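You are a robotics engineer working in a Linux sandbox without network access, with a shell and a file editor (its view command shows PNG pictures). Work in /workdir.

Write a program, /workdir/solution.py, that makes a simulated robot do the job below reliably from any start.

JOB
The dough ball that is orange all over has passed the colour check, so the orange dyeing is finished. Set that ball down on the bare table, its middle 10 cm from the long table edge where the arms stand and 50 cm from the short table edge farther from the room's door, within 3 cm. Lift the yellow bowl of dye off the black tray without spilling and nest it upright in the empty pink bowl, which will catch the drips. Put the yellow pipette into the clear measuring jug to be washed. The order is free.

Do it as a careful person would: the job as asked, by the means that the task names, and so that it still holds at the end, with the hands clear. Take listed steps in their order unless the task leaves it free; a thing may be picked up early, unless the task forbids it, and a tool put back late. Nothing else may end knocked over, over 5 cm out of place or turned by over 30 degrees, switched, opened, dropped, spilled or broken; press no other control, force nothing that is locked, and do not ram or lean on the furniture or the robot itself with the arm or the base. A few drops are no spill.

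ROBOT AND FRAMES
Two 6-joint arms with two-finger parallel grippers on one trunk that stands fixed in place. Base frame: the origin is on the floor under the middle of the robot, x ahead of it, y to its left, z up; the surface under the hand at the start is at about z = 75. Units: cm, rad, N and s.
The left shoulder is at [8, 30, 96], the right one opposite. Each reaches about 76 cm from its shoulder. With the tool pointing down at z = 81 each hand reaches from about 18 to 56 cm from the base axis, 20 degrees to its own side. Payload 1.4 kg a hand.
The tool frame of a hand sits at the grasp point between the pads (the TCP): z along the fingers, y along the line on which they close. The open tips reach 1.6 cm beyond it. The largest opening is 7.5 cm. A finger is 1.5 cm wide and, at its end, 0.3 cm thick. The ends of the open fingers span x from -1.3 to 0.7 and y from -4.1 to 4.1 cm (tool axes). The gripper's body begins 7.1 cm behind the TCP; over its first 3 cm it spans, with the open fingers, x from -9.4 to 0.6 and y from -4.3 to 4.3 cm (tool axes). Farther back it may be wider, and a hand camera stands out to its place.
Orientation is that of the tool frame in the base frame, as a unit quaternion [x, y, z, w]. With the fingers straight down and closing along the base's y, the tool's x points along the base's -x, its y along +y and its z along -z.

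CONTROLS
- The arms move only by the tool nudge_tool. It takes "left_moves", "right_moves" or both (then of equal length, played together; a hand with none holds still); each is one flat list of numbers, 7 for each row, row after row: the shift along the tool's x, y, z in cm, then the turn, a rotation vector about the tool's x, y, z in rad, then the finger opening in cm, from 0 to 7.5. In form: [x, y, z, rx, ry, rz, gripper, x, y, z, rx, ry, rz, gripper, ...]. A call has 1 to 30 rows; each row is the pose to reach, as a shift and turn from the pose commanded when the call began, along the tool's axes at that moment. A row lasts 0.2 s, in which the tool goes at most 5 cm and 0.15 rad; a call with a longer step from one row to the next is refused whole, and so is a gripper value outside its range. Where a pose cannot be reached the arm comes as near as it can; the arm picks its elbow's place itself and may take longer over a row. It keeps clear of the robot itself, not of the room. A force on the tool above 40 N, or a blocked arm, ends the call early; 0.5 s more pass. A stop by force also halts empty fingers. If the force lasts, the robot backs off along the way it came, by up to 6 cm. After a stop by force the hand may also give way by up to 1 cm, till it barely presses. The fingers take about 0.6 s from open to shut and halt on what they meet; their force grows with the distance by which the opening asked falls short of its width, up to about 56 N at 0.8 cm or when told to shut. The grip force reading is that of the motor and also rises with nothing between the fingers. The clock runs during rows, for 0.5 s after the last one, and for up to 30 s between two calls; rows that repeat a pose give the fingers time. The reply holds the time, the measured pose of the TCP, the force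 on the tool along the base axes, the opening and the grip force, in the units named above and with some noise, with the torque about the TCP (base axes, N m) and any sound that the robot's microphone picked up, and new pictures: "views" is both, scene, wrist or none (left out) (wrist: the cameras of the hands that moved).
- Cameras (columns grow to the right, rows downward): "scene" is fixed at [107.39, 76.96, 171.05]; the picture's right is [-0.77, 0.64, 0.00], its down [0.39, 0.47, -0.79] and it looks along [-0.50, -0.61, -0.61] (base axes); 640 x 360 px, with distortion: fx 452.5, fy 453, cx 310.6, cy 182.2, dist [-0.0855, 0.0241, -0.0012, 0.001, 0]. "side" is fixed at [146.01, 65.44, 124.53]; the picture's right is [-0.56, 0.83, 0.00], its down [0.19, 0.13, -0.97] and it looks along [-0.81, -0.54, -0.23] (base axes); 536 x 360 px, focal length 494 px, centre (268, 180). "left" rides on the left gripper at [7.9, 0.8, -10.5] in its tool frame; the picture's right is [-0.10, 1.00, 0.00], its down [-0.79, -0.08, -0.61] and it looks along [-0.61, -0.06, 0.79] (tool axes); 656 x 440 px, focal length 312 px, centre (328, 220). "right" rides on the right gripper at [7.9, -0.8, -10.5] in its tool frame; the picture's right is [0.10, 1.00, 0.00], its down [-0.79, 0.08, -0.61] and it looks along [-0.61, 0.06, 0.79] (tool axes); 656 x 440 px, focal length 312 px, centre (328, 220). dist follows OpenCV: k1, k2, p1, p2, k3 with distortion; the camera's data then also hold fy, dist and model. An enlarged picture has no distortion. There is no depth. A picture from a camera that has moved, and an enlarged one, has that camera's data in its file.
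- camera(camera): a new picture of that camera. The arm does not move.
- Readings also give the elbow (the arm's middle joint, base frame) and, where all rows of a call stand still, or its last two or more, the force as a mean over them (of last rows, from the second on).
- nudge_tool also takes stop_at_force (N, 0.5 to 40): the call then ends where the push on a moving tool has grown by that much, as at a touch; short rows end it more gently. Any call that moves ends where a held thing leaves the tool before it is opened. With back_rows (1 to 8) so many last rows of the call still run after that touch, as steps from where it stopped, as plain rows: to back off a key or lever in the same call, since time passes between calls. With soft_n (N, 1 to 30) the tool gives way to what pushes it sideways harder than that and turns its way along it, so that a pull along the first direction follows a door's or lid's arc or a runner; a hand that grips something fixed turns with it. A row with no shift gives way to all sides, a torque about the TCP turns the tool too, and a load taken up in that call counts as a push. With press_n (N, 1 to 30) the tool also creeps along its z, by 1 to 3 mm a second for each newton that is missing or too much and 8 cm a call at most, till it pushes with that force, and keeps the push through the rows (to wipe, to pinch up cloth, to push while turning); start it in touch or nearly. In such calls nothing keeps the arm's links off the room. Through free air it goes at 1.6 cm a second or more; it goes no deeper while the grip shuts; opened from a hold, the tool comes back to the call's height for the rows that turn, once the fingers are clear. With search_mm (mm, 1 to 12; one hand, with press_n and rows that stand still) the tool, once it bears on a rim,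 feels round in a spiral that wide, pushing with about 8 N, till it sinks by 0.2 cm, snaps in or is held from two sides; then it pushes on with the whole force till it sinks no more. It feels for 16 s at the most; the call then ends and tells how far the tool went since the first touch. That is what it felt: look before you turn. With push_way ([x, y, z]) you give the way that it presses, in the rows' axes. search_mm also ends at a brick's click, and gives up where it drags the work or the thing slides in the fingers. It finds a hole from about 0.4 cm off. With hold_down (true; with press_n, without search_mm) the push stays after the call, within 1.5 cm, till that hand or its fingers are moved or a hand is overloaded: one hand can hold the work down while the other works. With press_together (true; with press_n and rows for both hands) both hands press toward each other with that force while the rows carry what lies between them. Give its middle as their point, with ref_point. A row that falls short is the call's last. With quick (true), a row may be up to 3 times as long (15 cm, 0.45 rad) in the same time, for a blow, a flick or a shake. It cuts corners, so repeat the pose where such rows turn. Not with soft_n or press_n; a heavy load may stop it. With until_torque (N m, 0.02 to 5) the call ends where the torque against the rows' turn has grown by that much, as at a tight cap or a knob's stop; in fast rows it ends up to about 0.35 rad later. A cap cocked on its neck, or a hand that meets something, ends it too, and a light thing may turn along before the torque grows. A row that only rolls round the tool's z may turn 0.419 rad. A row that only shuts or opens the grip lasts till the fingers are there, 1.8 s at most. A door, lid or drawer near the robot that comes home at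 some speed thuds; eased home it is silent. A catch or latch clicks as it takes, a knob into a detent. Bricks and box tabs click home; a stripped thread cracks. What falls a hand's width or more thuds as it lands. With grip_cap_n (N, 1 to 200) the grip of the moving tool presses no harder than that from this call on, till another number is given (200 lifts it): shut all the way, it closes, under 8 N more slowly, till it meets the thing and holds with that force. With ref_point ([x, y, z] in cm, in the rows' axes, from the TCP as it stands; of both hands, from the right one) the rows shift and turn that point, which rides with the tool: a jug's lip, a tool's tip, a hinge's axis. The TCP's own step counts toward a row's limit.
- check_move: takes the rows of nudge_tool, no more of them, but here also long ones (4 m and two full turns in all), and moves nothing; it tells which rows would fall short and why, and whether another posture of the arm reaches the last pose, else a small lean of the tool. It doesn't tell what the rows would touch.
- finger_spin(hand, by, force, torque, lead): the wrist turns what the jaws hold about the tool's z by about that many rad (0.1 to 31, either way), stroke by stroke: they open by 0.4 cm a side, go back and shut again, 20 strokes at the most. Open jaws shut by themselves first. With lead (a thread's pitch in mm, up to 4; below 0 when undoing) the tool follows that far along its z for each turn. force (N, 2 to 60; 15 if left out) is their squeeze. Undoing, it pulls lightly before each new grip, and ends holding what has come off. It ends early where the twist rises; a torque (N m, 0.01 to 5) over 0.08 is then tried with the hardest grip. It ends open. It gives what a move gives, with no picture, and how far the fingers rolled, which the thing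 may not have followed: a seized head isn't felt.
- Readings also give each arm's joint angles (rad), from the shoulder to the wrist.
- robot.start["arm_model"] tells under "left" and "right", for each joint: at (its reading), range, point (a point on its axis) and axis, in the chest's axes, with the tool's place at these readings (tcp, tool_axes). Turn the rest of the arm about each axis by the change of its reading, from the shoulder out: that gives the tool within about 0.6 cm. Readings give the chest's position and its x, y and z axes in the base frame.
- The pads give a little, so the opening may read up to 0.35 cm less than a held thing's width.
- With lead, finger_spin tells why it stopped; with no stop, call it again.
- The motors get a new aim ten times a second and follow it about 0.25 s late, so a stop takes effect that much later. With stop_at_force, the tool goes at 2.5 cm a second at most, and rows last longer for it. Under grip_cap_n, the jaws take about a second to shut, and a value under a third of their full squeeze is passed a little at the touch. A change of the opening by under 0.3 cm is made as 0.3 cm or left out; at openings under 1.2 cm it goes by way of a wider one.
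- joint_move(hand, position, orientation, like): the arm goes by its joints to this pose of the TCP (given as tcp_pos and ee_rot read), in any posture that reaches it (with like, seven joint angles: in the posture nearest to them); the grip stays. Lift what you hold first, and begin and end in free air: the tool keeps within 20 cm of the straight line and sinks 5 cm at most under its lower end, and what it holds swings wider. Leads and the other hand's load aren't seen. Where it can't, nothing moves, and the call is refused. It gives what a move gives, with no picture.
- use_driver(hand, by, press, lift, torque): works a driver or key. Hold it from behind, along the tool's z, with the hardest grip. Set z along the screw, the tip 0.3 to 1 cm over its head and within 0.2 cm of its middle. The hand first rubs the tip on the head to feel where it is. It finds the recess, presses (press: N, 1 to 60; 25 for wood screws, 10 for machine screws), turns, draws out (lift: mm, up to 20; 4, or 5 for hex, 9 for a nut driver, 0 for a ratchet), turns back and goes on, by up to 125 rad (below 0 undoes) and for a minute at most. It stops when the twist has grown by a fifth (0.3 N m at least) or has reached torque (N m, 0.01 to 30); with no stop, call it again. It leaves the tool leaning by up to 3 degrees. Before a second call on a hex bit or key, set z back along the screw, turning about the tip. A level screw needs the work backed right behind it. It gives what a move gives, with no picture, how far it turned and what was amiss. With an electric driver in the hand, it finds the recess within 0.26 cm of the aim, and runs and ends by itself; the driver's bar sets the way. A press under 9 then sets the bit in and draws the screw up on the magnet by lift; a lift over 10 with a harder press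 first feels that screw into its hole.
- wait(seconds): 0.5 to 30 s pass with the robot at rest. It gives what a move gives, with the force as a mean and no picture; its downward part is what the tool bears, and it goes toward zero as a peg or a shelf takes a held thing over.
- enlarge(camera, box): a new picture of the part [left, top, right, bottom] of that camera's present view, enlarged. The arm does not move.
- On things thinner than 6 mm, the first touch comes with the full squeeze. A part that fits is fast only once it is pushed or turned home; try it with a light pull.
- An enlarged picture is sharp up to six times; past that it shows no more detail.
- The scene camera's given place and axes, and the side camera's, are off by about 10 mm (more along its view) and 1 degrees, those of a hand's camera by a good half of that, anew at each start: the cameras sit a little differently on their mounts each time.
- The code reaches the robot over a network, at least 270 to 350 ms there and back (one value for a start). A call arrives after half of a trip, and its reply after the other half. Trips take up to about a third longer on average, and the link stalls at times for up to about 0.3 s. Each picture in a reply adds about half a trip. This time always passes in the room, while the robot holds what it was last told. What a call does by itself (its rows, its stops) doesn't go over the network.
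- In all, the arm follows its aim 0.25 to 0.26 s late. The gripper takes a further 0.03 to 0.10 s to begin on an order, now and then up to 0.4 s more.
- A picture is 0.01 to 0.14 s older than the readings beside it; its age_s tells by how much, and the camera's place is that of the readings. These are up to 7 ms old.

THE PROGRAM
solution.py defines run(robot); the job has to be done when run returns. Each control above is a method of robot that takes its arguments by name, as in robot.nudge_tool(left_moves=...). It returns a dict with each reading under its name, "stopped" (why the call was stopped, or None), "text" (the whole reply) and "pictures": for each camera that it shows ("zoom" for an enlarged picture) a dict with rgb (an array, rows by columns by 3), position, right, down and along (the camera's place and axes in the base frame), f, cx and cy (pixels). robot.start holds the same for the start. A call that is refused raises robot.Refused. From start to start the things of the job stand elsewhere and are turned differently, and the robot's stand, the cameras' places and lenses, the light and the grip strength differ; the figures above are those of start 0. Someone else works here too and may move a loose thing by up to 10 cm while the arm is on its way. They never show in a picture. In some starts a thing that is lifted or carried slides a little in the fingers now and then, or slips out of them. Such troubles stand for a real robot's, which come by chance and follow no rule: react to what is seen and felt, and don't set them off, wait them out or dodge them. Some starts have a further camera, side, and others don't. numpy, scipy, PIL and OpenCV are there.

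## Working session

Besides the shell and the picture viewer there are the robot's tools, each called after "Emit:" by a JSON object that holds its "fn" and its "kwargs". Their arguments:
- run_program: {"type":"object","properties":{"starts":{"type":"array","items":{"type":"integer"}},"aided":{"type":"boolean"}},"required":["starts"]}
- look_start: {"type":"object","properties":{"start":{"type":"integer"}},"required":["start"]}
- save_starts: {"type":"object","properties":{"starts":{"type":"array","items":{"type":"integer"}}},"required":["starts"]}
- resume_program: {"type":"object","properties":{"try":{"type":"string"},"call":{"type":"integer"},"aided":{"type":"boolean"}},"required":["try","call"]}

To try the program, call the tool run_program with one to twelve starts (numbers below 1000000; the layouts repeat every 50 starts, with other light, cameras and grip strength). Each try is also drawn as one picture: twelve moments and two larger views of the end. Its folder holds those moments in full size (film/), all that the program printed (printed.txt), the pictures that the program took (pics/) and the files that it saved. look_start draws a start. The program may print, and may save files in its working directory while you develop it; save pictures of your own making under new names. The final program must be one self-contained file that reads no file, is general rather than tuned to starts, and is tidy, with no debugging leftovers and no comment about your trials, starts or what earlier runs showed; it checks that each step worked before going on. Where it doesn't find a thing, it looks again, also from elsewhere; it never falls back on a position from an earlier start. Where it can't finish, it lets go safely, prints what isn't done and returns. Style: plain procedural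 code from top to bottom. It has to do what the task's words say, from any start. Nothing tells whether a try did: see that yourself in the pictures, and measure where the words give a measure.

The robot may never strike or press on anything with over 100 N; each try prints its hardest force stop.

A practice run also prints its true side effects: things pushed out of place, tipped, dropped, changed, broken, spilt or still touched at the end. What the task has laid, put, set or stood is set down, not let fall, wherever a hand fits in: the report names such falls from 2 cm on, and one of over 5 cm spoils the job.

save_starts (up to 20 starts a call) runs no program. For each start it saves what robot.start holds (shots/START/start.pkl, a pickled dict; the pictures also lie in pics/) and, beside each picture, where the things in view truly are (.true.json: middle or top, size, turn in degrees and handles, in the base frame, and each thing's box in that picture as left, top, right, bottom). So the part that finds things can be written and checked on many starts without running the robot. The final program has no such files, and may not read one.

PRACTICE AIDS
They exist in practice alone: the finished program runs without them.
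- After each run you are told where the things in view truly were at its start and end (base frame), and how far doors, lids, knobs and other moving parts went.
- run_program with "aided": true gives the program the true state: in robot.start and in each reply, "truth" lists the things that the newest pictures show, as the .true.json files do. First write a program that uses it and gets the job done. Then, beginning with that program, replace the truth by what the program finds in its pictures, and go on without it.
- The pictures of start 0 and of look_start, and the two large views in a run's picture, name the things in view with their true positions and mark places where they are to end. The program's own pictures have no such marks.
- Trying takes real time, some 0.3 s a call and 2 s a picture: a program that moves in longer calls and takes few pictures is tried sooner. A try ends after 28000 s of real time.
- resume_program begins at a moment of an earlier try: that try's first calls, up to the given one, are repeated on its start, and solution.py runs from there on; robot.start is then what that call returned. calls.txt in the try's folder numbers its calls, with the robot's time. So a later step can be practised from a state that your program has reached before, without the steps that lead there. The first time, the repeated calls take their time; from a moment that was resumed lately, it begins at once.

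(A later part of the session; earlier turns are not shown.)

View /tmp/m.png

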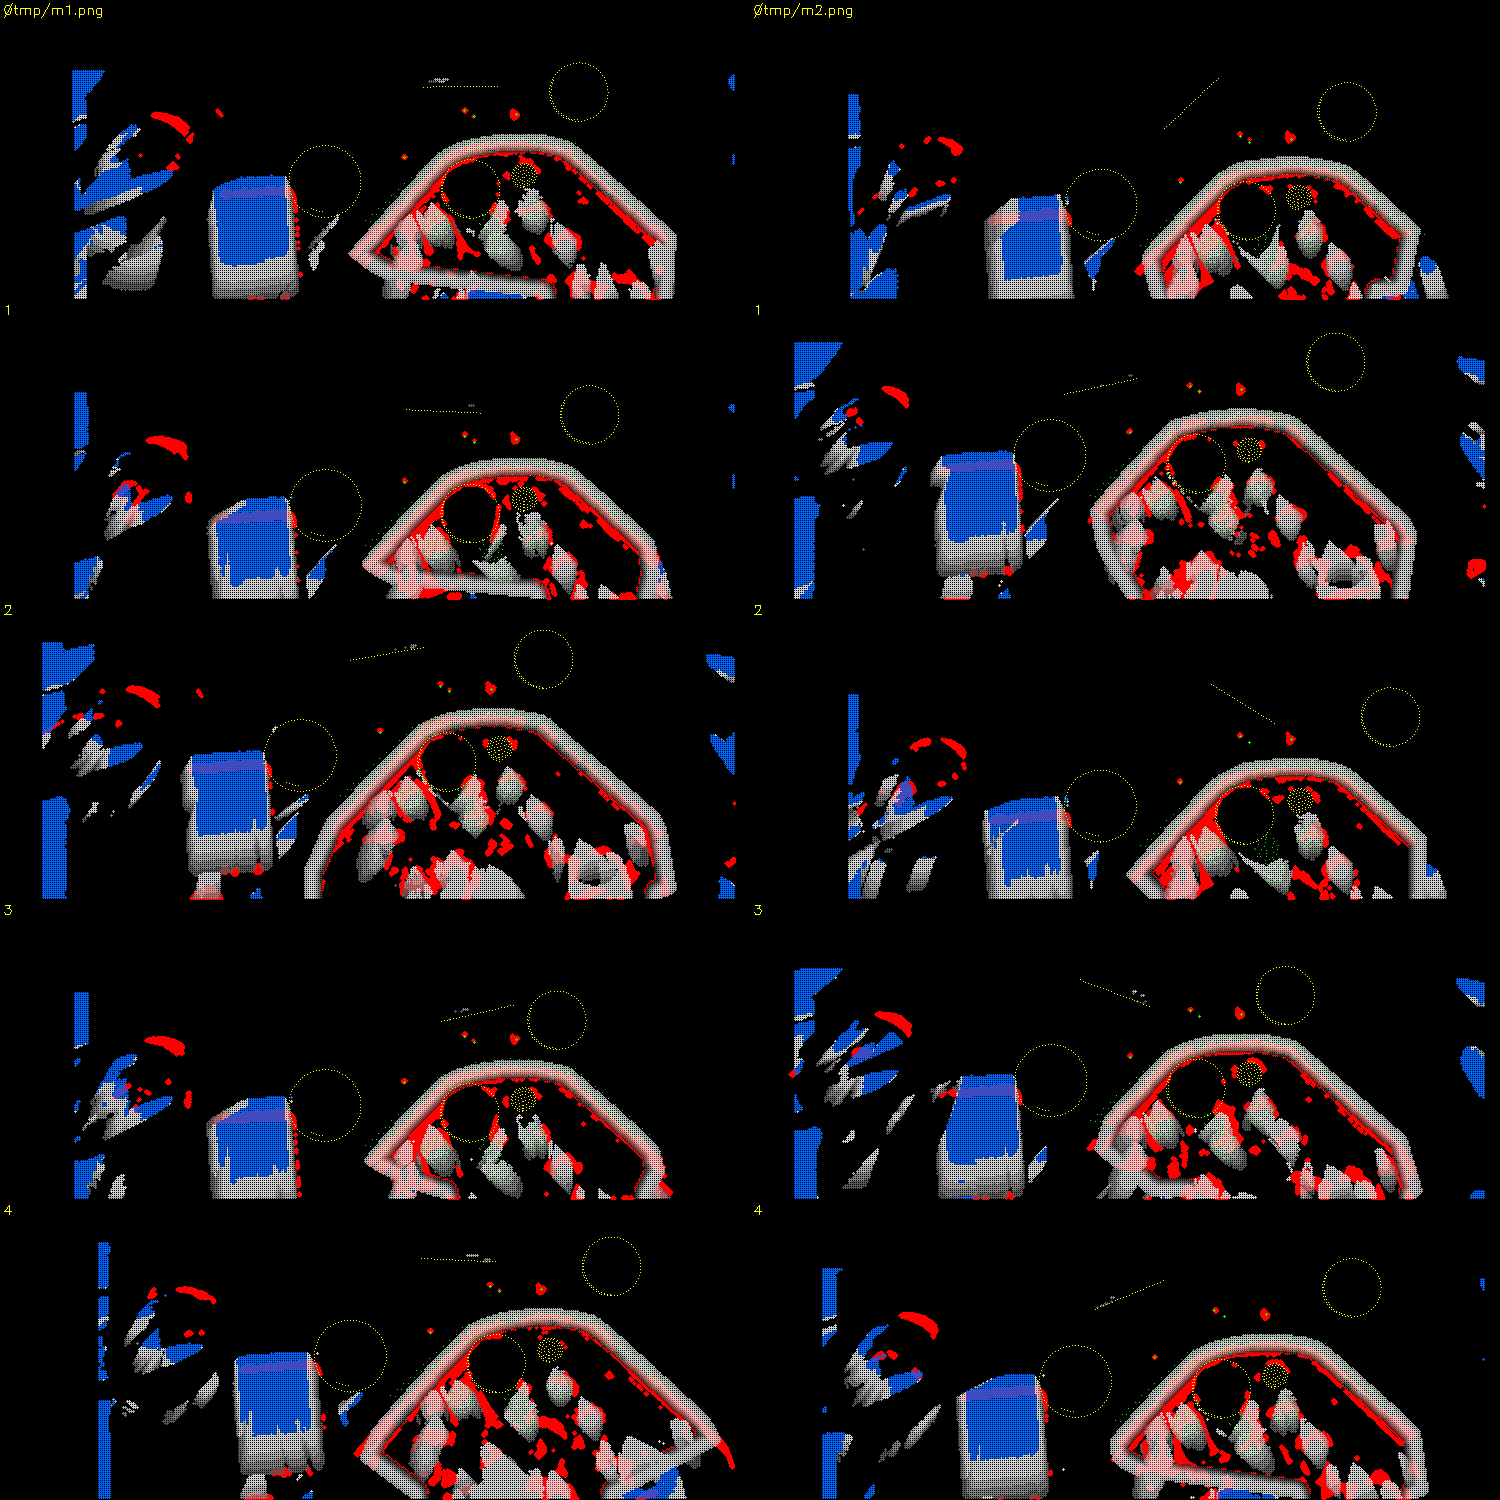

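```bash
cd /workdir && ls -la . src tools && cat tools/build.sh && cat src/00_head.py src/10_kin.py
```

```text
.:
total 80
drwxr-xr-x 11 agent agent  4096 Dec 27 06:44 .
drwxr-xr-x 22 root  root   4096 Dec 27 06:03 ..
drwxr-xr-x  2 agent agent  4096 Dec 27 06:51 __pycache__
drwxr-xr-x  3 agent agent  4096 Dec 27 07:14 old
drwxr-xr-x  2 agent agent  4096 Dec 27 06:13 out
drwxr-xr-x  2 agent agent  4096 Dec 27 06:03 pics
drwxr-xr-x 18 agent agent  4096 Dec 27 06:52 runs
drwxr-xr-x 42 agent agent  4096 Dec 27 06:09 shots
-rw-r--r--  1 agent agent 36468 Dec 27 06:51 solution.py
drwxr-xr-x  2 agent agent  4096 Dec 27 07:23 src
drwxr-xr-x  3 agent agent  4096 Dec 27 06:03 start0
drwxr-xr-x  2 agent agent  4096 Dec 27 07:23 tools

src:
total 84
drwxr-xr-x  2 agent agent  4096 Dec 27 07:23 .
drwxr-xr-x 11 agent agent  4096 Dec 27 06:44 ..
-rw-r--r--  1 agent agent  2776 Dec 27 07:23 00_head.py
-rw-r--r--  1 agent agent  5544 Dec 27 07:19 10_kin.py
-rw-r--r--  1 agent agent  5909 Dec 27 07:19 20_move.py
-rw-r--r--  1 agent agent  2444 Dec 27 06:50 30_truth.py
-rw-r--r--  1 agent agent 10624 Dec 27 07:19 30a.py
-rw-r--r--  1 agent agent 12831 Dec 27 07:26 30b.py
-rw-r--r--  1 agent agent  9384 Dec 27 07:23 40_plan.py
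-rw-r--r--  1 agent agent  6525 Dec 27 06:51 50_job.py
-rw-r--r--  1 agent agent  3156 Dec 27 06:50 90_dev.py

tools:
total 80
drwxr-xr-x  2 agent agent 4096 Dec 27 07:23 .
drwxr-xr-x 11 agent agent 4096 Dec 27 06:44 ..
-rw-r--r--  1 agent agent 4927 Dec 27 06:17 ba.py
-rwxr-xr-x  1 agent agent  407 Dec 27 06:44 build.sh
-rw-r--r--  1 agent agent  140 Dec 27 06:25 build_aided.sh
-rw-r--r--  1 agent agent 3441 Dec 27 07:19 dev.py
-rw-r--r--  1 agent agent 1173 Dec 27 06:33 fric.py
-rw-r--r--  1 agent agent  176 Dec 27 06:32 kin.py
-rw-r--r--  1 agent agent 2046 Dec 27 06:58 lib.py
-rw-r--r--  1 agent agent  917 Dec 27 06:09 mont.py
-rw-r--r--  1 agent agent 1973 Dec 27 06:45 plans.py
-rw-r--r--  1 agent agent 1869 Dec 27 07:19 t_cal.py
-rw-r--r--  1 agent agent  949 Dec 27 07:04 t_col.py
-rw-r--r--  1 agent agent  509 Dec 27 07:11 t_err.py
-rw-r--r--  1 agent agent 2551 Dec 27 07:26 t_find.py
-rw-r--r--  1 agent agent 2193 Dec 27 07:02 t_match.py
-rw-r--r--  1 agent agent 2435 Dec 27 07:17 t_model.py
-rw-r--r--  1 agent agent 1385 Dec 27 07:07 t_round.py
-rw-r--r--  1 agent agent 3252 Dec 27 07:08 truepose.py
#!/bin/sh
cd /workdir/src
case "$1" in
 truth) cat 00_head.py 10_kin.py 20_move.py 30_truth.py 40_plan.py 50_job.py 90_dev.py > ../solution.py;;
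 dev) cat 00_head.py 10_kin.py 20_move.py 30_see.py 40_plan.py 50_job.py 90_dev.py > ../solution.py;;
 final) cat 00_head.py 10_kin.py 20_move.py 30_see.py 40_plan.py 50_job.py > ../solution.py;;
esac
python3 -m py_compile ../solution.py && wc -l ../solution.py
"""Tidy up after the orange dyeing.

The pipette goes into the measuring jug, the all-orange ball onto its place on the
bare table, and the yellow bowl of dye into the pink bowl.

Both hand cameras first survey the table and are calibrated on it. Each step then looks
for its thing, plans a grasp that keeps clear of everything seen, looks again on the
way down, and is repeated until a last look shows that it is done. Where one arm cannot
reach both a thing and its place, it lays the thing down within reach of the other.

Lengths are in cm and angles in degrees. A pose is a pair: the TCP and the tool's axes.
"""
from types import SimpleNamespace

import cv2
import numpy as np
from scipy.optimize import least_squares
from scipy.spatial import cKDTree
from scipy.spatial.distance import cdist
from scipy.spatial.transform import Rotation

UP = np.array([0.0, 0.0, 1.0])
FLAT = np.array([1.0, 1.0, 0.0])
TABLE_Z = 75.0

FROM_LONG_EDGE, FROM_SHORT_EDGE = 10.0, 50.0

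BALL_RADIUS = 2.55
BOWL_FOOT, BOWL_RIM, BOWL_HEIGHT = 4.2, 5.85, 5.5
NESTED_RISE = 1.55
JUG_FOOT, JUG_RIM, JUG_HEIGHT = 5.0, 6.0, 14.5
PIPETTE_LENGTH = 14.8
TRAY_HEIGHT, TRAY_BORDER = 4.2, 4.0
RESTING_HEIGHT = {"yellow": 0.2, "pink": 0.0, "ball": 2.55, "pipette": 0.5, "jug": 0.0}


# ---------------------------------------------------------------- geometry

def unit(v):
    return v / np.linalg.norm(v, axis=-1, keepdims=True)


def dot(a, b):
    return np.sum(a * b, axis=-1)


def apart(a, b):
    """The horizontal distance between points."""
    return np.linalg.norm((a - b) * FLAT, axis=-1)


def at_height(point, height):
    """The point moved to this height above the table."""
    return point * FLAT + np.multiply.outer(TABLE_Z + height, UP)


def level(angle):
    """The horizontal unit vector at this bearing."""
    a = np.radians(angle)
    return np.stack([np.cos(a), np.sin(a), np.zeros_like(a)], axis=-1)


def bearing(v):
    return np.degrees(np.arctan2(v[..., 1], v[..., 0]))


def wrapped(angle):
    return (angle + 180.0) % 360.0 - 180.0


def turn(axis, angle):
    """Rotation matrices about one axis by these angles."""
    angle = np.radians(np.asarray(angle, float))
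    vectors = angle.reshape(-1, 1) * np.asarray(axis, float)
    return Rotation.from_rotvec(vectors).as_matrix().reshape(angle.shape + (3, 3))


def tool_frame(heading, tilt, roll=0.0):
    """Fingers down, tilted toward the heading, and rolled about themselves."""
    return turn(UP, heading) @ turn([0, -1, 0], tilt) @ np.diag([-1.0, 1.0, -1.0]) @ turn(UP, roll)


def angle_between(frame_a, frame_b):
    return np.degrees(Rotation.from_matrix(frame_a.T @ frame_b).magnitude())


def combinations(*choices):
    return [grid.ravel().astype(float) for grid in np.meshgrid(*choices, indexing="ij")]


# ---------------------------------------------------------------- the arms

SIDE = {"left": 1.0, "right": -1.0}
UPPER_ARM, FOREARM, WRIST_LINK = 26.4, 25.22, 7.38
HAND_LENGTH, HAND_OFFSET = 16.66, 4.33
SHOULDER_AHEAD, SHOULDER_Z = 2.0, 96.0
SHORTEST_STRETCH, LONGEST_STRETCH = 17.0, 51.2
FINGER_POINTS = 48


def arm_base(hand):
    return np.array([6.0, 30.0 * SIDE[hand], 0.0])


def heading_to(hand, point):
    return bearing(point - arm_base(hand))


def joints_of(hand, tcp, frame):
    """The six joint angles for these tool poses, and how far the arm has to stretch."""
    fingers = frame[..., 2]
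    wrist = tcp - HAND_LENGTH * fingers - HAND_OFFSET * frame[..., 0] - arm_base(hand)
    swing = np.arctan2(wrist[..., 1], wrist[..., 0])
    ahead, aside = level(np.degrees(swing)), level(np.degrees(swing) + 90)
    link = np.arctan2(dot(fingers, ahead), -fingers[..., 2])
    out = dot(wrist, ahead) - SHOULDER_AHEAD - WRIST_LINK * np.sin(link)
    high = wrist[..., 2] - SHOULDER_Z + WRIST_LINK * np.cos(link)
    stretch, rise = np.hypot(out, high), np.arctan2(high, out)
    s = np.clip(stretch, 5.0, UPPER_ARM + FOREARM - 0.01)
    upper = rise + np.arccos((s * s + UPPER_ARM ** 2 - FOREARM ** 2) / (2 * s * UPPER_ARM))
    fore = rise - np.arccos((s * s + FOREARM ** 2 - UPPER_ARM ** 2) / (2 * s * FOREARM))
    back = -np.cos(link)[..., None] * ahead - np.sin(link)[..., None] * UP
    yaw = np.arcsin(np.clip(dot(fingers, aside), -1, 1))
    roll = np.arctan2(dot(np.cross(back, frame[..., 0]), fingers), dot(back, frame[..., 0]))
    return np.degrees(np.stack([swing, upper, fore - upper, link - fore, yaw, roll], axis=-1)), stretch


def pose_of(hand, joints):
    """The tool pose at these joint angles."""
    upper, fore, link = np.radians(np.cumsum(joints[1:4]))
    frame = tool_frame(joints[0], np.degrees(link)) @ turn([-1, 0, 0], joints[4]) @ turn(UP, joints[5])
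    out = SHOULDER_AHEAD + UPPER_ARM * np.cos(upper) + FOREARM * np.cos(fore) + WRIST_LINK * np.sin(link)
    high = SHOULDER_Z + UPPER_ARM * np.sin(upper) + FOREARM * np.sin(fore) - WRIST_LINK * np.cos(link)
    wrist = arm_base(hand) + out * level(joints[0]) + high * UP
    return wrist + HAND_LENGTH * frame[:, 2] + HAND_OFFSET * frame[:, 0], frame


def reach_margin(arm, tcp, frame):
    """How far these poses are from the arm's limits, in about cm; below zero is out of reach."""
    joints, stretch = joints_of(arm.hand, tcp - arm.shift, frame)
    swing, _, _, pitch, yaw, roll = np.moveaxis(joints - arm.error, -1, 0)
    angles = np.min([75 - abs(swing), 86 - abs(pitch - 76), 80 - abs(yaw), 116 - abs(roll)], axis=0)
    return np.min([LONGEST_STRETCH - stretch, stretch - SHORTEST_STRETCH, angles / 3], axis=0)


def hand_outline(hand, opening):
    """Points on the fingers, then on the gripper's body and the camera, in tool axes."""
    points = []
    for z, thick, back in [(1.6, 0.3, -1.0), (0.6, 0.4, -1.3), (-0.4, 0.55, -1.6), (-1.4, 0.8, -2.1),
                           (-2.4, 1.15, -2.7), (-3.4, 1.5, -3.5), (-4.4, 1.85, -4.6), (-5.4, 2.15, -6.2)]:
        for side in (-1, 1):
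            points += [(0.7, side * opening / 2, z), (0.7, side * (opening / 2 + thick), z),
                       (back, side * (opening / 2 + 0.6 * thick), z)]
    half = max(4.6, opening / 2 + 2.5)
    for z in (-6.5, -10.0):
        points += [(x, y, z) for x in np.linspace(-9.4, 0.6, 6) for y in (-half, half)]
        points += [(x, y, z) for x in (-9.4, 0.6) for y in np.linspace(-half, half, 7)[1:-1]]
    for z in (-13.0, -17.0):
        points += [(-HAND_OFFSET + 3.2 * np.cos(a), 3.2 * np.sin(a), z) for a in np.arange(6) * np.pi / 3]
    y = 0.9 * SIDE[hand]
    points += [(x, y, -11.7) for x in (1.0, 3.0, 5.0, 7.0)]
    points += [(9.1 + dx, y + dy, -12.1 + dz) for dy in (-1.2, 1.2)
               for dx, dz in [(1.7, 0.2), (-1.7, -0.2), (-0.2, 1.7), (0.2, -1.7)]]
    return np.array(points)


def placed(points, tcp, frame):
    """Points given in tool axes, in the base frame for each of many poses."""
    return tcp[:, None] + np.einsum("nij,mj->nmi", frame, points)


def hand_points(hand, tcp, frame, opening):
    """The hand's outline and the wrist motor in the base frame, for many poses."""
    joints = joints_of(hand, tcp, frame)[0]
    wrist = tcp - HAND_LENGTH * frame[..., 2] - HAND_OFFSET * frame[..., 0]
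    motor = np.array([(x, y, z) for x in (-6.5, -10.0) for y, z in [(0, 3.4), (2.9, 1.7), (-2.9, 1.7)]])
    return np.hstack([placed(hand_outline(hand, opening), tcp, frame),
                      placed(motor, wrist, tool_frame(joints[:, 0], joints[:, 1:4].sum(axis=1)))])


def gap_to(things, points):
    """The least distance from each set of points to the things, up to 4 cm."""
    return np.minimum(things.query(points, distance_upper_bound=4.0)[0].min(axis=-1), 4.0)


def room(arm, tcp, frame, opening, things):
    """The least distance from the hand to the things, and from all but its fingers to the table."""
    points = hand_points(arm.hand, tcp, frame, opening)
    return np.minimum(gap_to(things, points), points[:, FINGER_POINTS:, 2].min(axis=1) - TABLE_Z - 0.5)


def ease_of(arm, poses, opening, things):
    """For many candidates, each a series of poses: the worst of reach margin and room."""
    ease = 1.5 * np.min([reach_margin(arm, tcp, frame) for tcp, frame in poses], axis=0)
    for tcp, frame in poses:
        alive = ease > 0
        if alive.any():
            ease[alive] = np.minimum(ease[alive], room(arm, tcp[alive], frame[alive], opening, things))
    return ease
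```

```bash
cd /workdir && cat src/20_move.py src/90_dev.py
```

```text
# ---------------------------------------------------------------- moving

FRICTION = np.array([0.22, 0.72, 0.5, 0.43, 0.35, 0.32])
WIDE = 7.5


def read_pose(reply, hand):
    return np.array(reply[hand + "_tcp_pos"]), Rotation.from_quat(reply[hand + "_ee_rot"]).as_matrix()


def new_arm(robot, hand):
    """An arm's state: its last reply and command, what it holds, and its calibration."""
    return SimpleNamespace(robot=robot, hand=hand, reply=robot.start, command=read_pose(robot.start, hand),
                           opening=WIDE, load=None, sag=np.zeros(3), play=np.zeros(6),
                           error=np.zeros(6), shift=np.zeros(3), mount=np.zeros(3), balance=np.ones(3))


def read_joints(arm):
    return joints_of(arm.hand, *read_pose(arm.reply, arm.hand))[0]


def true_pose(arm, joints):
    """Where the tool really is when the motors read these angles."""
    tcp, frame = pose_of(arm.hand, joints + arm.error)
    return tcp + arm.shift, frame


def tool_pose(arm):
    return true_pose(arm, read_joints(arm) + arm.play)


def finger_gap(arm):
    return arm.reply[arm.hand + "_finger_gap"]


def send(arm, commands, **options):
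    """Play these commanded poses as rows; tell whether they ran to the end."""
    for first in range(0, len(commands), 30):
        origin, axes = arm.command
        rows = [[*(axes.T @ (tcp - origin)), *Rotation.from_matrix(axes.T @ frame).as_rotvec(), arm.opening]
                for tcp, frame in commands[first:first + 30]]
        arm.reply = arm.robot.nudge_tool(**{arm.hand + "_moves": np.ravel(rows).tolist()}, **options)
        arm.command = commands[first + len(rows) - 1]
        if arm.reply["stopped"] or "out of reach" in arm.reply["text"]:
            arm.command = read_pose(arm.reply, arm.hand)
            return False
    return True


def set_fingers(arm, opening, rows=4, **options):
    arm.opening = opening
    send(arm, [arm.command] * rows, **options)


def relax(arm):
    """Stop pressing: command the pose that the tool has."""
    send(arm, [read_pose(arm.reply, arm.hand)] * 2)


def path(arm, start, end, speed):
    """Poses a row apart on a straight line that starts and ends softly, turning as the wrist can."""
    first, last = (joints_of(arm.hand, *pose)[0] for pose in (start, end))
    swept = abs(last[0] - first[0]) + abs(np.sum(last[1:4] - first[1:4])) + np.abs(last[4:] - first[4:]).sum()
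    count = int(1.5 * max(np.linalg.norm(end[0] - start[0]) / (0.2 * speed), swept / min(6.0, 0.7 * speed))) + 2
    time = np.arange(1, count + 1) / count
    return [(start[0] + s * (end[0] - start[0]), pose_of(arm.hand, first + s * (last - first))[1])
            for s in time * time * (3 - 2 * time)]


def follow(arm, poses, touching=False):
    """Go through these poses, leading each joint by what friction and load hold it back."""
    at = joints_of(arm.hand, *read_pose(arm.reply, arm.hand))[0]
    lead = joints_of(arm.hand, *arm.command)[0] - at
    moved, commands = np.zeros(6, bool), []
    for pose in poses:
        goal = joints_of(arm.hand, *as_read(arm, *pose))[0]
        moving = np.abs(goal - at) > 0.1
        lead = np.where(moving, np.sign(goal - at) * FRICTION + arm.sag, lead)
        at, moved = np.where(moving, goal, at), moved | moving
        commands.append(pose_of(arm.hand, at + lead))
    arrived = send(arm, commands + commands[-1:] * 2)
    if arrived and not touching:
        short = at - joints_of(arm.hand, *read_pose(arm.reply, arm.hand))[0]
        arm.sag = np.clip(arm.sag + 0.7 * moved * short, -2.0, 2.0)
    return arrived


def move(arm, tcp, frame, speed=6.0, touching=False):
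    """Go straight to a pose; tell how far short of it the tool ends."""
    follow(arm, path(arm, tool_pose(arm), within_reach(arm, tcp, frame), speed), touching)
    return np.linalg.norm(tool_pose(arm)[0] - tcp)


def settle(arm, tcp, frame, speed=5.0):
    for _ in range(3):
        if move(arm, tcp, frame, speed) < 0.25:
            break


def within_reach(arm, tcp, frame):
    """The pose, drawn toward the arm's base as far as it takes to reach it."""
    nearer = tcp - np.arange(0, 30, 0.25)[:, None] * level(heading_to(arm.hand, tcp))
    return nearer[np.argmax(reach_margin(arm, nearer, frame[None].repeat(len(nearer), axis=0)) > 0)], frame


def rise(arm, height, speed=6.0):
    tcp, frame = tool_pose(arm)
    move(arm, tcp + height * UP, frame, speed)


def clearance(arm, poses, things):
    """The room that the hand, and what it holds, has at each of these poses."""
    tcp, frame = (np.array(part) for part in zip(*poses))
    free = room(arm, tcp, frame, max(arm.opening, finger_gap(arm)), things)
    if arm.load is not None:
        points = placed(arm.load, tcp, frame)
        free = np.min([free, gap_to(things, points), points[..., 2].min(axis=1) - TABLE_Z], axis=0)
    return free


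def travel(arm, tcp, frame, things, speed=14.0):
    """Go to a pose: straight if the way is clear, else over the lowest height that is."""
    start, end = tool_pose(arm), within_reach(arm, tcp, frame)
    wanted = min(2.0, clearance(arm, [start, end], things).min()) - 0.1
    for z in np.arange(min(start[0][2], tcp[2]), TABLE_Z + 35, 1.5):
        stops = [within_reach(arm, p + max(z - p[2], 0) * UP, f) for p, f in (start, end)]
        if clearance(arm, path(arm, *stops, 8.0), things).min() > wanted:
            break
    stops = [start] + [stop for stop, pose in zip(stops, (start, end)) if z > pose[0][2]] + [end]
    return follow(arm, [pose for a, b in zip(stops, stops[1:]) for pose in path(arm, a, b, speed)])


def lookout(hand, heading, distance, height, tilt):
    return arm_base(hand) + distance * level(heading) + (TABLE_Z + height) * UP, tool_frame(heading, tilt)


def park(arm, things):
    rest = lookout(arm.hand, 20 * SIDE[arm.hand], 26, 24, 10)
    if np.linalg.norm(tool_pose(arm)[0] - rest[0]) > 2:
        travel(arm, *rest, things)




# ---------------------------------------------------------------- development wrapper
import pickle, sys, time, traceback
class Spy:
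    def __init__(s, robot):
        s.r = robot; s.start = robot.start; s.Refused = robot.Refused; s.n = 0; s.keep = []; s.log = open('log.txt', 'w'); s.t = {}; s.w = None
        s.note(robot.start)
    def say(s, *a):
        s.log.write(' '.join(str(np.round(x, 2)) if isinstance(x, (np.ndarray, float)) else str(x) for x in a) + '\n'); s.log.flush()
    def note(s, r):
        for t in r.get('truth', []):
            n = t['name']; c = np.array(t['centre'], float)
            if n == 'plastic bowl': n = 'yellow' if t['size'][0] > 11.75 else 'pink'
            if n not in ('yellow', 'pink', 'all-orange dough ball', 'yellow pipette', 'measuring jug') or c[1] > 55: continue
            if n not in s.t or np.linalg.norm(s.t[n] - c) > 0.25: s.say('      TRUE', n, c, t.get('yaw'), t.get('tilt') or '', t['size'] if n in s.t else ''); s.t[n] = c
    def __getattr__(s, name):
        def call(**kw):
            chain = '>'.join(f.name for f in traceback.extract_stack()[:-1] if f.filename.endswith('solution.py') and f.name not in ('run', 'send', 'follow'))
            r = getattr(s.r, name)(**kw); s.n += 1
            hand = 'left' if 'left_moves' in kw or kw.get('camera') == 'left' else 'right'
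            if name == 'nudge_tool':
                rows = np.reshape(kw[hand + '_moves'], (-1, 7)); P, R = read_pose(r, hand); q, D = joints_of(hand, P, R)
                extra = [l for l in r['text'].split('\n') if not l.startswith(('time', 'left', 'right', 'chest'))]
                s.say(s.n, r['time'], hand[0], chain, len(rows), P, 'D%.1f' % D, 'tilt%.0f' % np.degrees(np.arccos(-R[2, 2])), 'roll%.0f' % q[5], 'F', np.round(r[hand + '_force']).astype(int), 'gap', r[hand + '_finger_gap'], r[hand + '_grasp_force'], r['stopped'] or '', extra or '')
            else: s.say(s.n, r.get('time'), name, kw.get('camera'), chain)
            s.note(r)
            if r.get('pictures'):
                s.keep.append(dict({k: v for k, v in r.items() if k != 'pictures'}, n=s.n, chain=chain, pictures={c: {k: v for k, v in p.items() if k != 'rgb'} for c, p in r['pictures'].items()}))
            return r
        return call
_run, _move = run, move
def move(arm, tcp, frame, *a, **k):
    miss = _move(arm, tcp, frame, *a, **k); P, R = tool_pose(arm)
    arm.robot.say('         miss', P - tcp, '%.1f' % angle_between(R, frame), 'sag', np.round(arm.sag, 1)); return miss
def _spy_on(name):
    f = globals()[name]
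    def g(w, *a, **k):
        t = time.process_time(); p = f(w, *a, **k); say = w.arms[0].robot.say
        d = p and {k: (v.hand if k == 'arm' else np.round(v, 2)) for k, v in vars(p).items() if k in ('arm', 'tcp', 'score', 'place', 'turn')}
        say('   PLAN', name, '%.1fs' % (time.process_time() - t), d); return p
    globals()[name] = g
for _n in ('plan_ball', 'plan_bowl', 'plan_washing', 'plan_relaying', 'plan_insertion'): _spy_on(_n)
def run(robot):
    np.set_printoptions(suppress=True); spy = Spy(robot)
    try: _run(spy)
    finally: pickle.dump(spy.keep, open('log.pkl', 'wb'))
```

```bash
cd /workdir && cat src/30a.py
```

```text
# ---------------------------------------------------------------- the hand cameras

FINGERTIPS = np.array([[0.6, -3.9, 1.55], [0.6, 3.9, 1.55]])
JOINT_ERRORS = np.array([0.8, 0.8, 0.8, 4.0, 4.0, 4.0])
JOINT_DRIFTS = np.array([0.1, 0.15, 0.15, 0.15, 0.15, 0.15])
SHIFT = 0.2
WOOD = np.array([1.58, 1.0, 0.65])


def view_of(arm, picture):
    """A picture of this hand's camera, with the arm's joints and the camera's place in tool axes."""
    start = arm.robot.start["pictures"][arm.hand]
    tcp, frame = read_pose(arm.robot.start, arm.hand)
    axes = Rotation.from_matrix(np.column_stack([start["right"], start["down"], start["along"]])).as_matrix()
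    view = SimpleNamespace(arm=arm, joints=read_joints(arm) + arm.play, gap=finger_gap(arm),
                           eye=(start["position"] - tcp) @ frame, eye_axes=frame.T @ axes,
                           f=picture["f"], centre=np.array([picture["cx"], picture["cy"]]) - 0.5,
                           rgb=cv2.GaussianBlur(picture["rgb"].astype(np.float32) / 255, (0, 0), 0.8))
    return developed(view)


def developed(view):
    """Apply the arm's calibration to a view: its pose, its colours and the part that the hand hides."""
    aimed(view)
    view.hsv = cv2.cvtColor(view.rgb * view.arm.balance.astype(np.float32), cv2.COLOR_RGB2HSV)
    outline = project(view, view.tcp + hand_outline(view.arm.hand, view.gap)[:FINGER_POINTS + 22] @ view.frame.T)
    fingers = outline[:FINGER_POINTS].reshape(-1, 2, 3, 2)
    hand = np.any([filled(view, part) for part in (fingers[:, 0], fingers[:, 1], outline[FINGER_POINTS:])], axis=0)
    view.hidden = grown(hand, 5) | grown(grown(hand, 16) & (view.hsv[..., 1] < 0.5) & (view.hsv[..., 2] < 0.3), 1)
    return view


def aimed(view, drift=0.0):
    view.tcp, view.frame = true_pose(view.arm, view.joints + drift)
    view.position = view.tcp + view.frame @ (view.eye + view.arm.mount)
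    view.axes = view.frame @ view.eye_axes
    return view


def project(view, points):
    local = (points - view.position) @ view.axes
    return view.centre + view.f * local[..., :2] / np.maximum(local[..., 2:], 1e-3)


def rays(view, pixels):
    flat = (pixels - view.centre) / view.f
    return unit(np.concatenate([flat, np.ones_like(flat[..., :1])], axis=-1) @ view.axes.T)


def on_plane(view, pixels, height):
    """Where the rays through these pixels come down to this height above the table."""
    along = rays(view, pixels)
    return view.position + along * (TABLE_Z + height - view.position[2]) / np.minimum(along[..., 2:], -1e-3)


def sample(view, image, points):
    """The image's values where these points show; NaN outside the picture."""
    pixels = project(view, points).astype(np.float32).reshape(-1, points.shape[-2], 2)
    values = cv2.remap(image.astype(np.float32), pixels, None, cv2.INTER_LINEAR, borderValue=np.nan)
    return values.reshape(points.shape[:-1])


def plan_grid(step, height):
    """Points that cover the room before the robot, as a map with rows along x."""
    x, y = np.meshgrid(np.arange(28, 88, step), np.arange(-90, 62, step), indexing="ij")
    return np.stack([x, y, np.full(x.shape, TABLE_Z + height)], axis=-1)


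def disc(radius):
    return cv2.getStructuringElement(cv2.MORPH_ELLIPSE, (2 * int(radius) + 1,) * 2)


def grown(mask, radius):
    return cv2.dilate(mask.astype(np.uint8), disc(radius)) > 0


def shrunk(mask, radius):
    return ~grown(~mask, radius)


def filled(view, pixels):
    """The mask of these pixels' convex hull."""
    hull = cv2.convexHull(np.round(np.clip(pixels, -5000, 5000)).reshape(-1, 2).astype(np.int32))
    return cv2.fillConvexPoly(np.zeros(view.rgb.shape[:2], np.uint8), hull, 1) > 0


def blobs(mask, least):
    """The mask's connected parts of at least this many pixels, the largest first."""
    _, labels, stats, _ = cv2.connectedComponentsWithStats(mask.astype(np.uint8))
    return [labels == i for i in np.argsort(-stats[:, cv2.CC_STAT_AREA]) if i and stats[i, cv2.CC_STAT_AREA] >= least]


def coloured(view, hues, saturations, least_value):
    hue, saturation, value = np.moveaxis(view.hsv, -1, 0)
    return (((hue - hues[0]) % 360 < hues[1] - hues[0]) & (saturation > saturations[0])
            & (saturation <= saturations[1]) & (value > least_value))


def wooden(view):
    return coloured(view, (8, 34), (0.3, 0.82), 0.12)


def calibrate_colours(arm, views):
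    """Balance the camera's colours so that the table's wood looks the same in every light."""
    wood = np.vstack([view.rgb[wooden(view) & (view.rgb[..., 0] < 0.95)] for view in views])
    if len(wood) > 10000:
        arm.balance = WOOD / np.median(wood / wood[:, 1:2], axis=0)


def calibrate_mount(arm, views):
    """Find where the camera really sits, from the open fingers: they alone are dark in every view."""
    value = np.max([view.hsv[..., 2] for view in views], axis=0)
    fingers = blobs(grown(shrunk(value < 0.5 * np.median(value[:220]), 1), 1), 5000)
    if not fingers:
        return
    rows, columns = np.nonzero(np.any(fingers, axis=0))
    view, tips = views[0], []
    for half in (columns < view.centre[0], columns > view.centre[0]):
        top = half & (rows <= rows[half].min() + 2)
        tips.append([columns[top].mean(), rows[top].mean()])

    def miss(mount):
        local = (FINGERTIPS - view.eye - mount) @ view.eye_axes
        return (view.centre + view.f * local[:, :2] / local[:, 2:] - tips).ravel()

    fit = least_squares(miss, np.zeros(3))
    if np.abs(fit.fun).max() < 6 and np.linalg.norm(fit.x) < 3:
        arm.mount = fit.x


def table_marks(view):
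    """The table's grain and scratches, seen as from above: their places, pixels and descriptors."""
    grid = plan_grid(0.1, 0.0)
    near = apart(grid, view.position) < 2.0 * (view.position[2] - TABLE_Z)
    wood = shrunk(grown(near & (sample(view, wooden(view), grid) > 0.5), 3), 5).astype(np.float32)
    grey = wood * np.log(np.nan_to_num(sample(view, view.rgb[..., 1], grid)) + 0.04)
    detail = wood * (grey - cv2.GaussianBlur(grey, (0, 0), 7) / (cv2.GaussianBlur(wood, (0, 0), 7) + 1e-4))
    detail = np.clip(128 + 35 * detail / np.sqrt(cv2.GaussianBlur(detail ** 2, (0, 0), 12) + 1e-4), 0, 255).astype(np.uint8)
    sift = cv2.SIFT_create(2500, contrastThreshold=0.03)
    upright = {mark.pt: cv2.KeyPoint(*mark.pt, max(mark.size, 5), 0)
               for mark in sift.detect(detail, shrunk(wood > 0, 4).astype(np.uint8))}
    marks, descriptors = sift.compute(detail, list(upright.values()))
    places = grid[0, 0] + 0.1 * np.array([(mark.pt[1], mark.pt[0], 0) for mark in marks]).reshape(-1, 3)
    return SimpleNamespace(view=view, places=places, pixels=project(view, places), descriptors=descriptors)


def common_marks(a, b, reach):
    """The pixels at which two views show the same marks on the table, if these seem no farther apart than reach."""
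    if min(len(a.places), len(b.places)) < 15:
        return None
    near = (cdist(a.places, b.places) < reach).astype(np.uint8)
    pairs = [(two[0].queryIdx, two[0].trainIdx) for two in cv2.BFMatcher().knnMatch(a.descriptors, b.descriptors, 2, near)
             if len(two) == 2 and two[0].distance < min(0.85 * two[1].distance, 330)]
    if len(pairs) < 15:
        return None
    i, j = np.transpose(pairs)
    agree = np.flatnonzero(cv2.findHomography(a.places[i, :2], b.places[j, :2], cv2.RANSAC, 0.15)[1])
    agree = agree[::len(agree) // 120 + 1]
    return (a.view, b.view, a.pixels[i[agree]], b.pixels[j[agree]]) if len(agree) >= 15 else None


def mark_misses(links):
    """By how many pixels the views disagree on their common marks, the large misses damped."""
    miss = np.concatenate([np.zeros(0)] + [(project(b, on_plane(a, in_a, 0.0)) - in_b).ravel()
                                           for a, b, in_a, in_b in links])
    return miss / (1 + miss ** 2) ** 0.25


def calibrate_joints(arms, views, reach):
    """Find how far each joint lies from its reading, so that all views agree on the table's top."""
    marks = [table_marks(view) for view in views]
    links = list(filter(None, (common_marks(a, b, reach) for k, a in enumerate(marks) for b in marks[:k])))

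    def misses(x):
        errors, drifts = x[:9 * len(arms)].reshape(-1, 9), x[9 * len(arms):].reshape(-1, 6)
        for arm, error in zip(arms, errors):
            start = read_pose(arm.robot.start, arm.hand)
            arm.error = error[:6] * JOINT_ERRORS
            arm.shift = start[0] - pose_of(arm.hand, joints_of(arm.hand, *start)[0] + arm.error)[0] + SHIFT * error[6:]
        for view, drift in zip(views, drifts):
            aimed(view, drift * JOINT_DRIFTS)
        return np.concatenate([x, mark_misses(links)])

    misses(least_squares(misses, np.zeros(9 * len(arms) + 6 * len(views)), max_nfev=25).x)
    return links


def mosaic(views, images, step, height):
    """The median of what the views show of each point of a map at this height; NaN where none does."""
    grid = plan_grid(step, height)
    layers = np.sort([np.where(apart(grid, view.position) < 1.6 * (view.position[2] - TABLE_Z),
                               sample(view, np.where(view.hidden, np.nan, image), grid), np.nan)
                      for view, image in zip(views, images)], axis=0)
    return grid, np.take_along_axis(layers, np.isfinite(layers).sum(axis=0, keepdims=True) // 2 % len(views), axis=0)[0]


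def find_table(views):
    """The table's corner at the robot's right, away from the door, and the directions of its edges."""
    grid, redness = mosaic(views, [view.rgb[..., 0] - view.rgb[..., 2] for view in views], 0.2, 0.0)
    step = np.nan_to_num(redness[4:] - redness[:-4]).clip(0, 0.3)
    x, y = grid[2:-2][step > 0.1][:, :2].T
    slopes, bins = np.arange(-0.2, 0.2, 0.002), np.arange(28, 70, 0.2) + 0.1
    votes = np.array([np.convolve(np.histogram(x - slope * y, bins, weights=step[step > 0.1])[0], [1, 2, 1], "same")
                      for slope in slopes])
    i, j = np.unravel_index(np.argmax(votes), votes.shape)
    along = unit(np.array([slopes[i], 1.0, 0.0]))
    inward, origin = np.cross(along, UP), np.array([bins[j] + 0.1, 0.0, TABLE_Z])

    way = np.arange(-90, 0, 0.1)
    strip = origin + way[:, None, None] * along + np.arange(1.5, 12, 0.5)[:, None] * inward
    wood = np.nansum([sample(view, np.where(view.hidden, np.nan, wooden(view) - 0.5), strip) for view in views], axis=(0, 2))
    k = np.argmin(np.cumsum(wood.clip(-5, 5)))
    if votes[i, j] < 100 or k < 20 or wood[k - 20:k].mean() > -2 or wood[k:k + 20].mean() < 2:
        return None
    return SimpleNamespace(corner=origin + (way[k] + 0.05) * along, inward=inward, along=along)
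```

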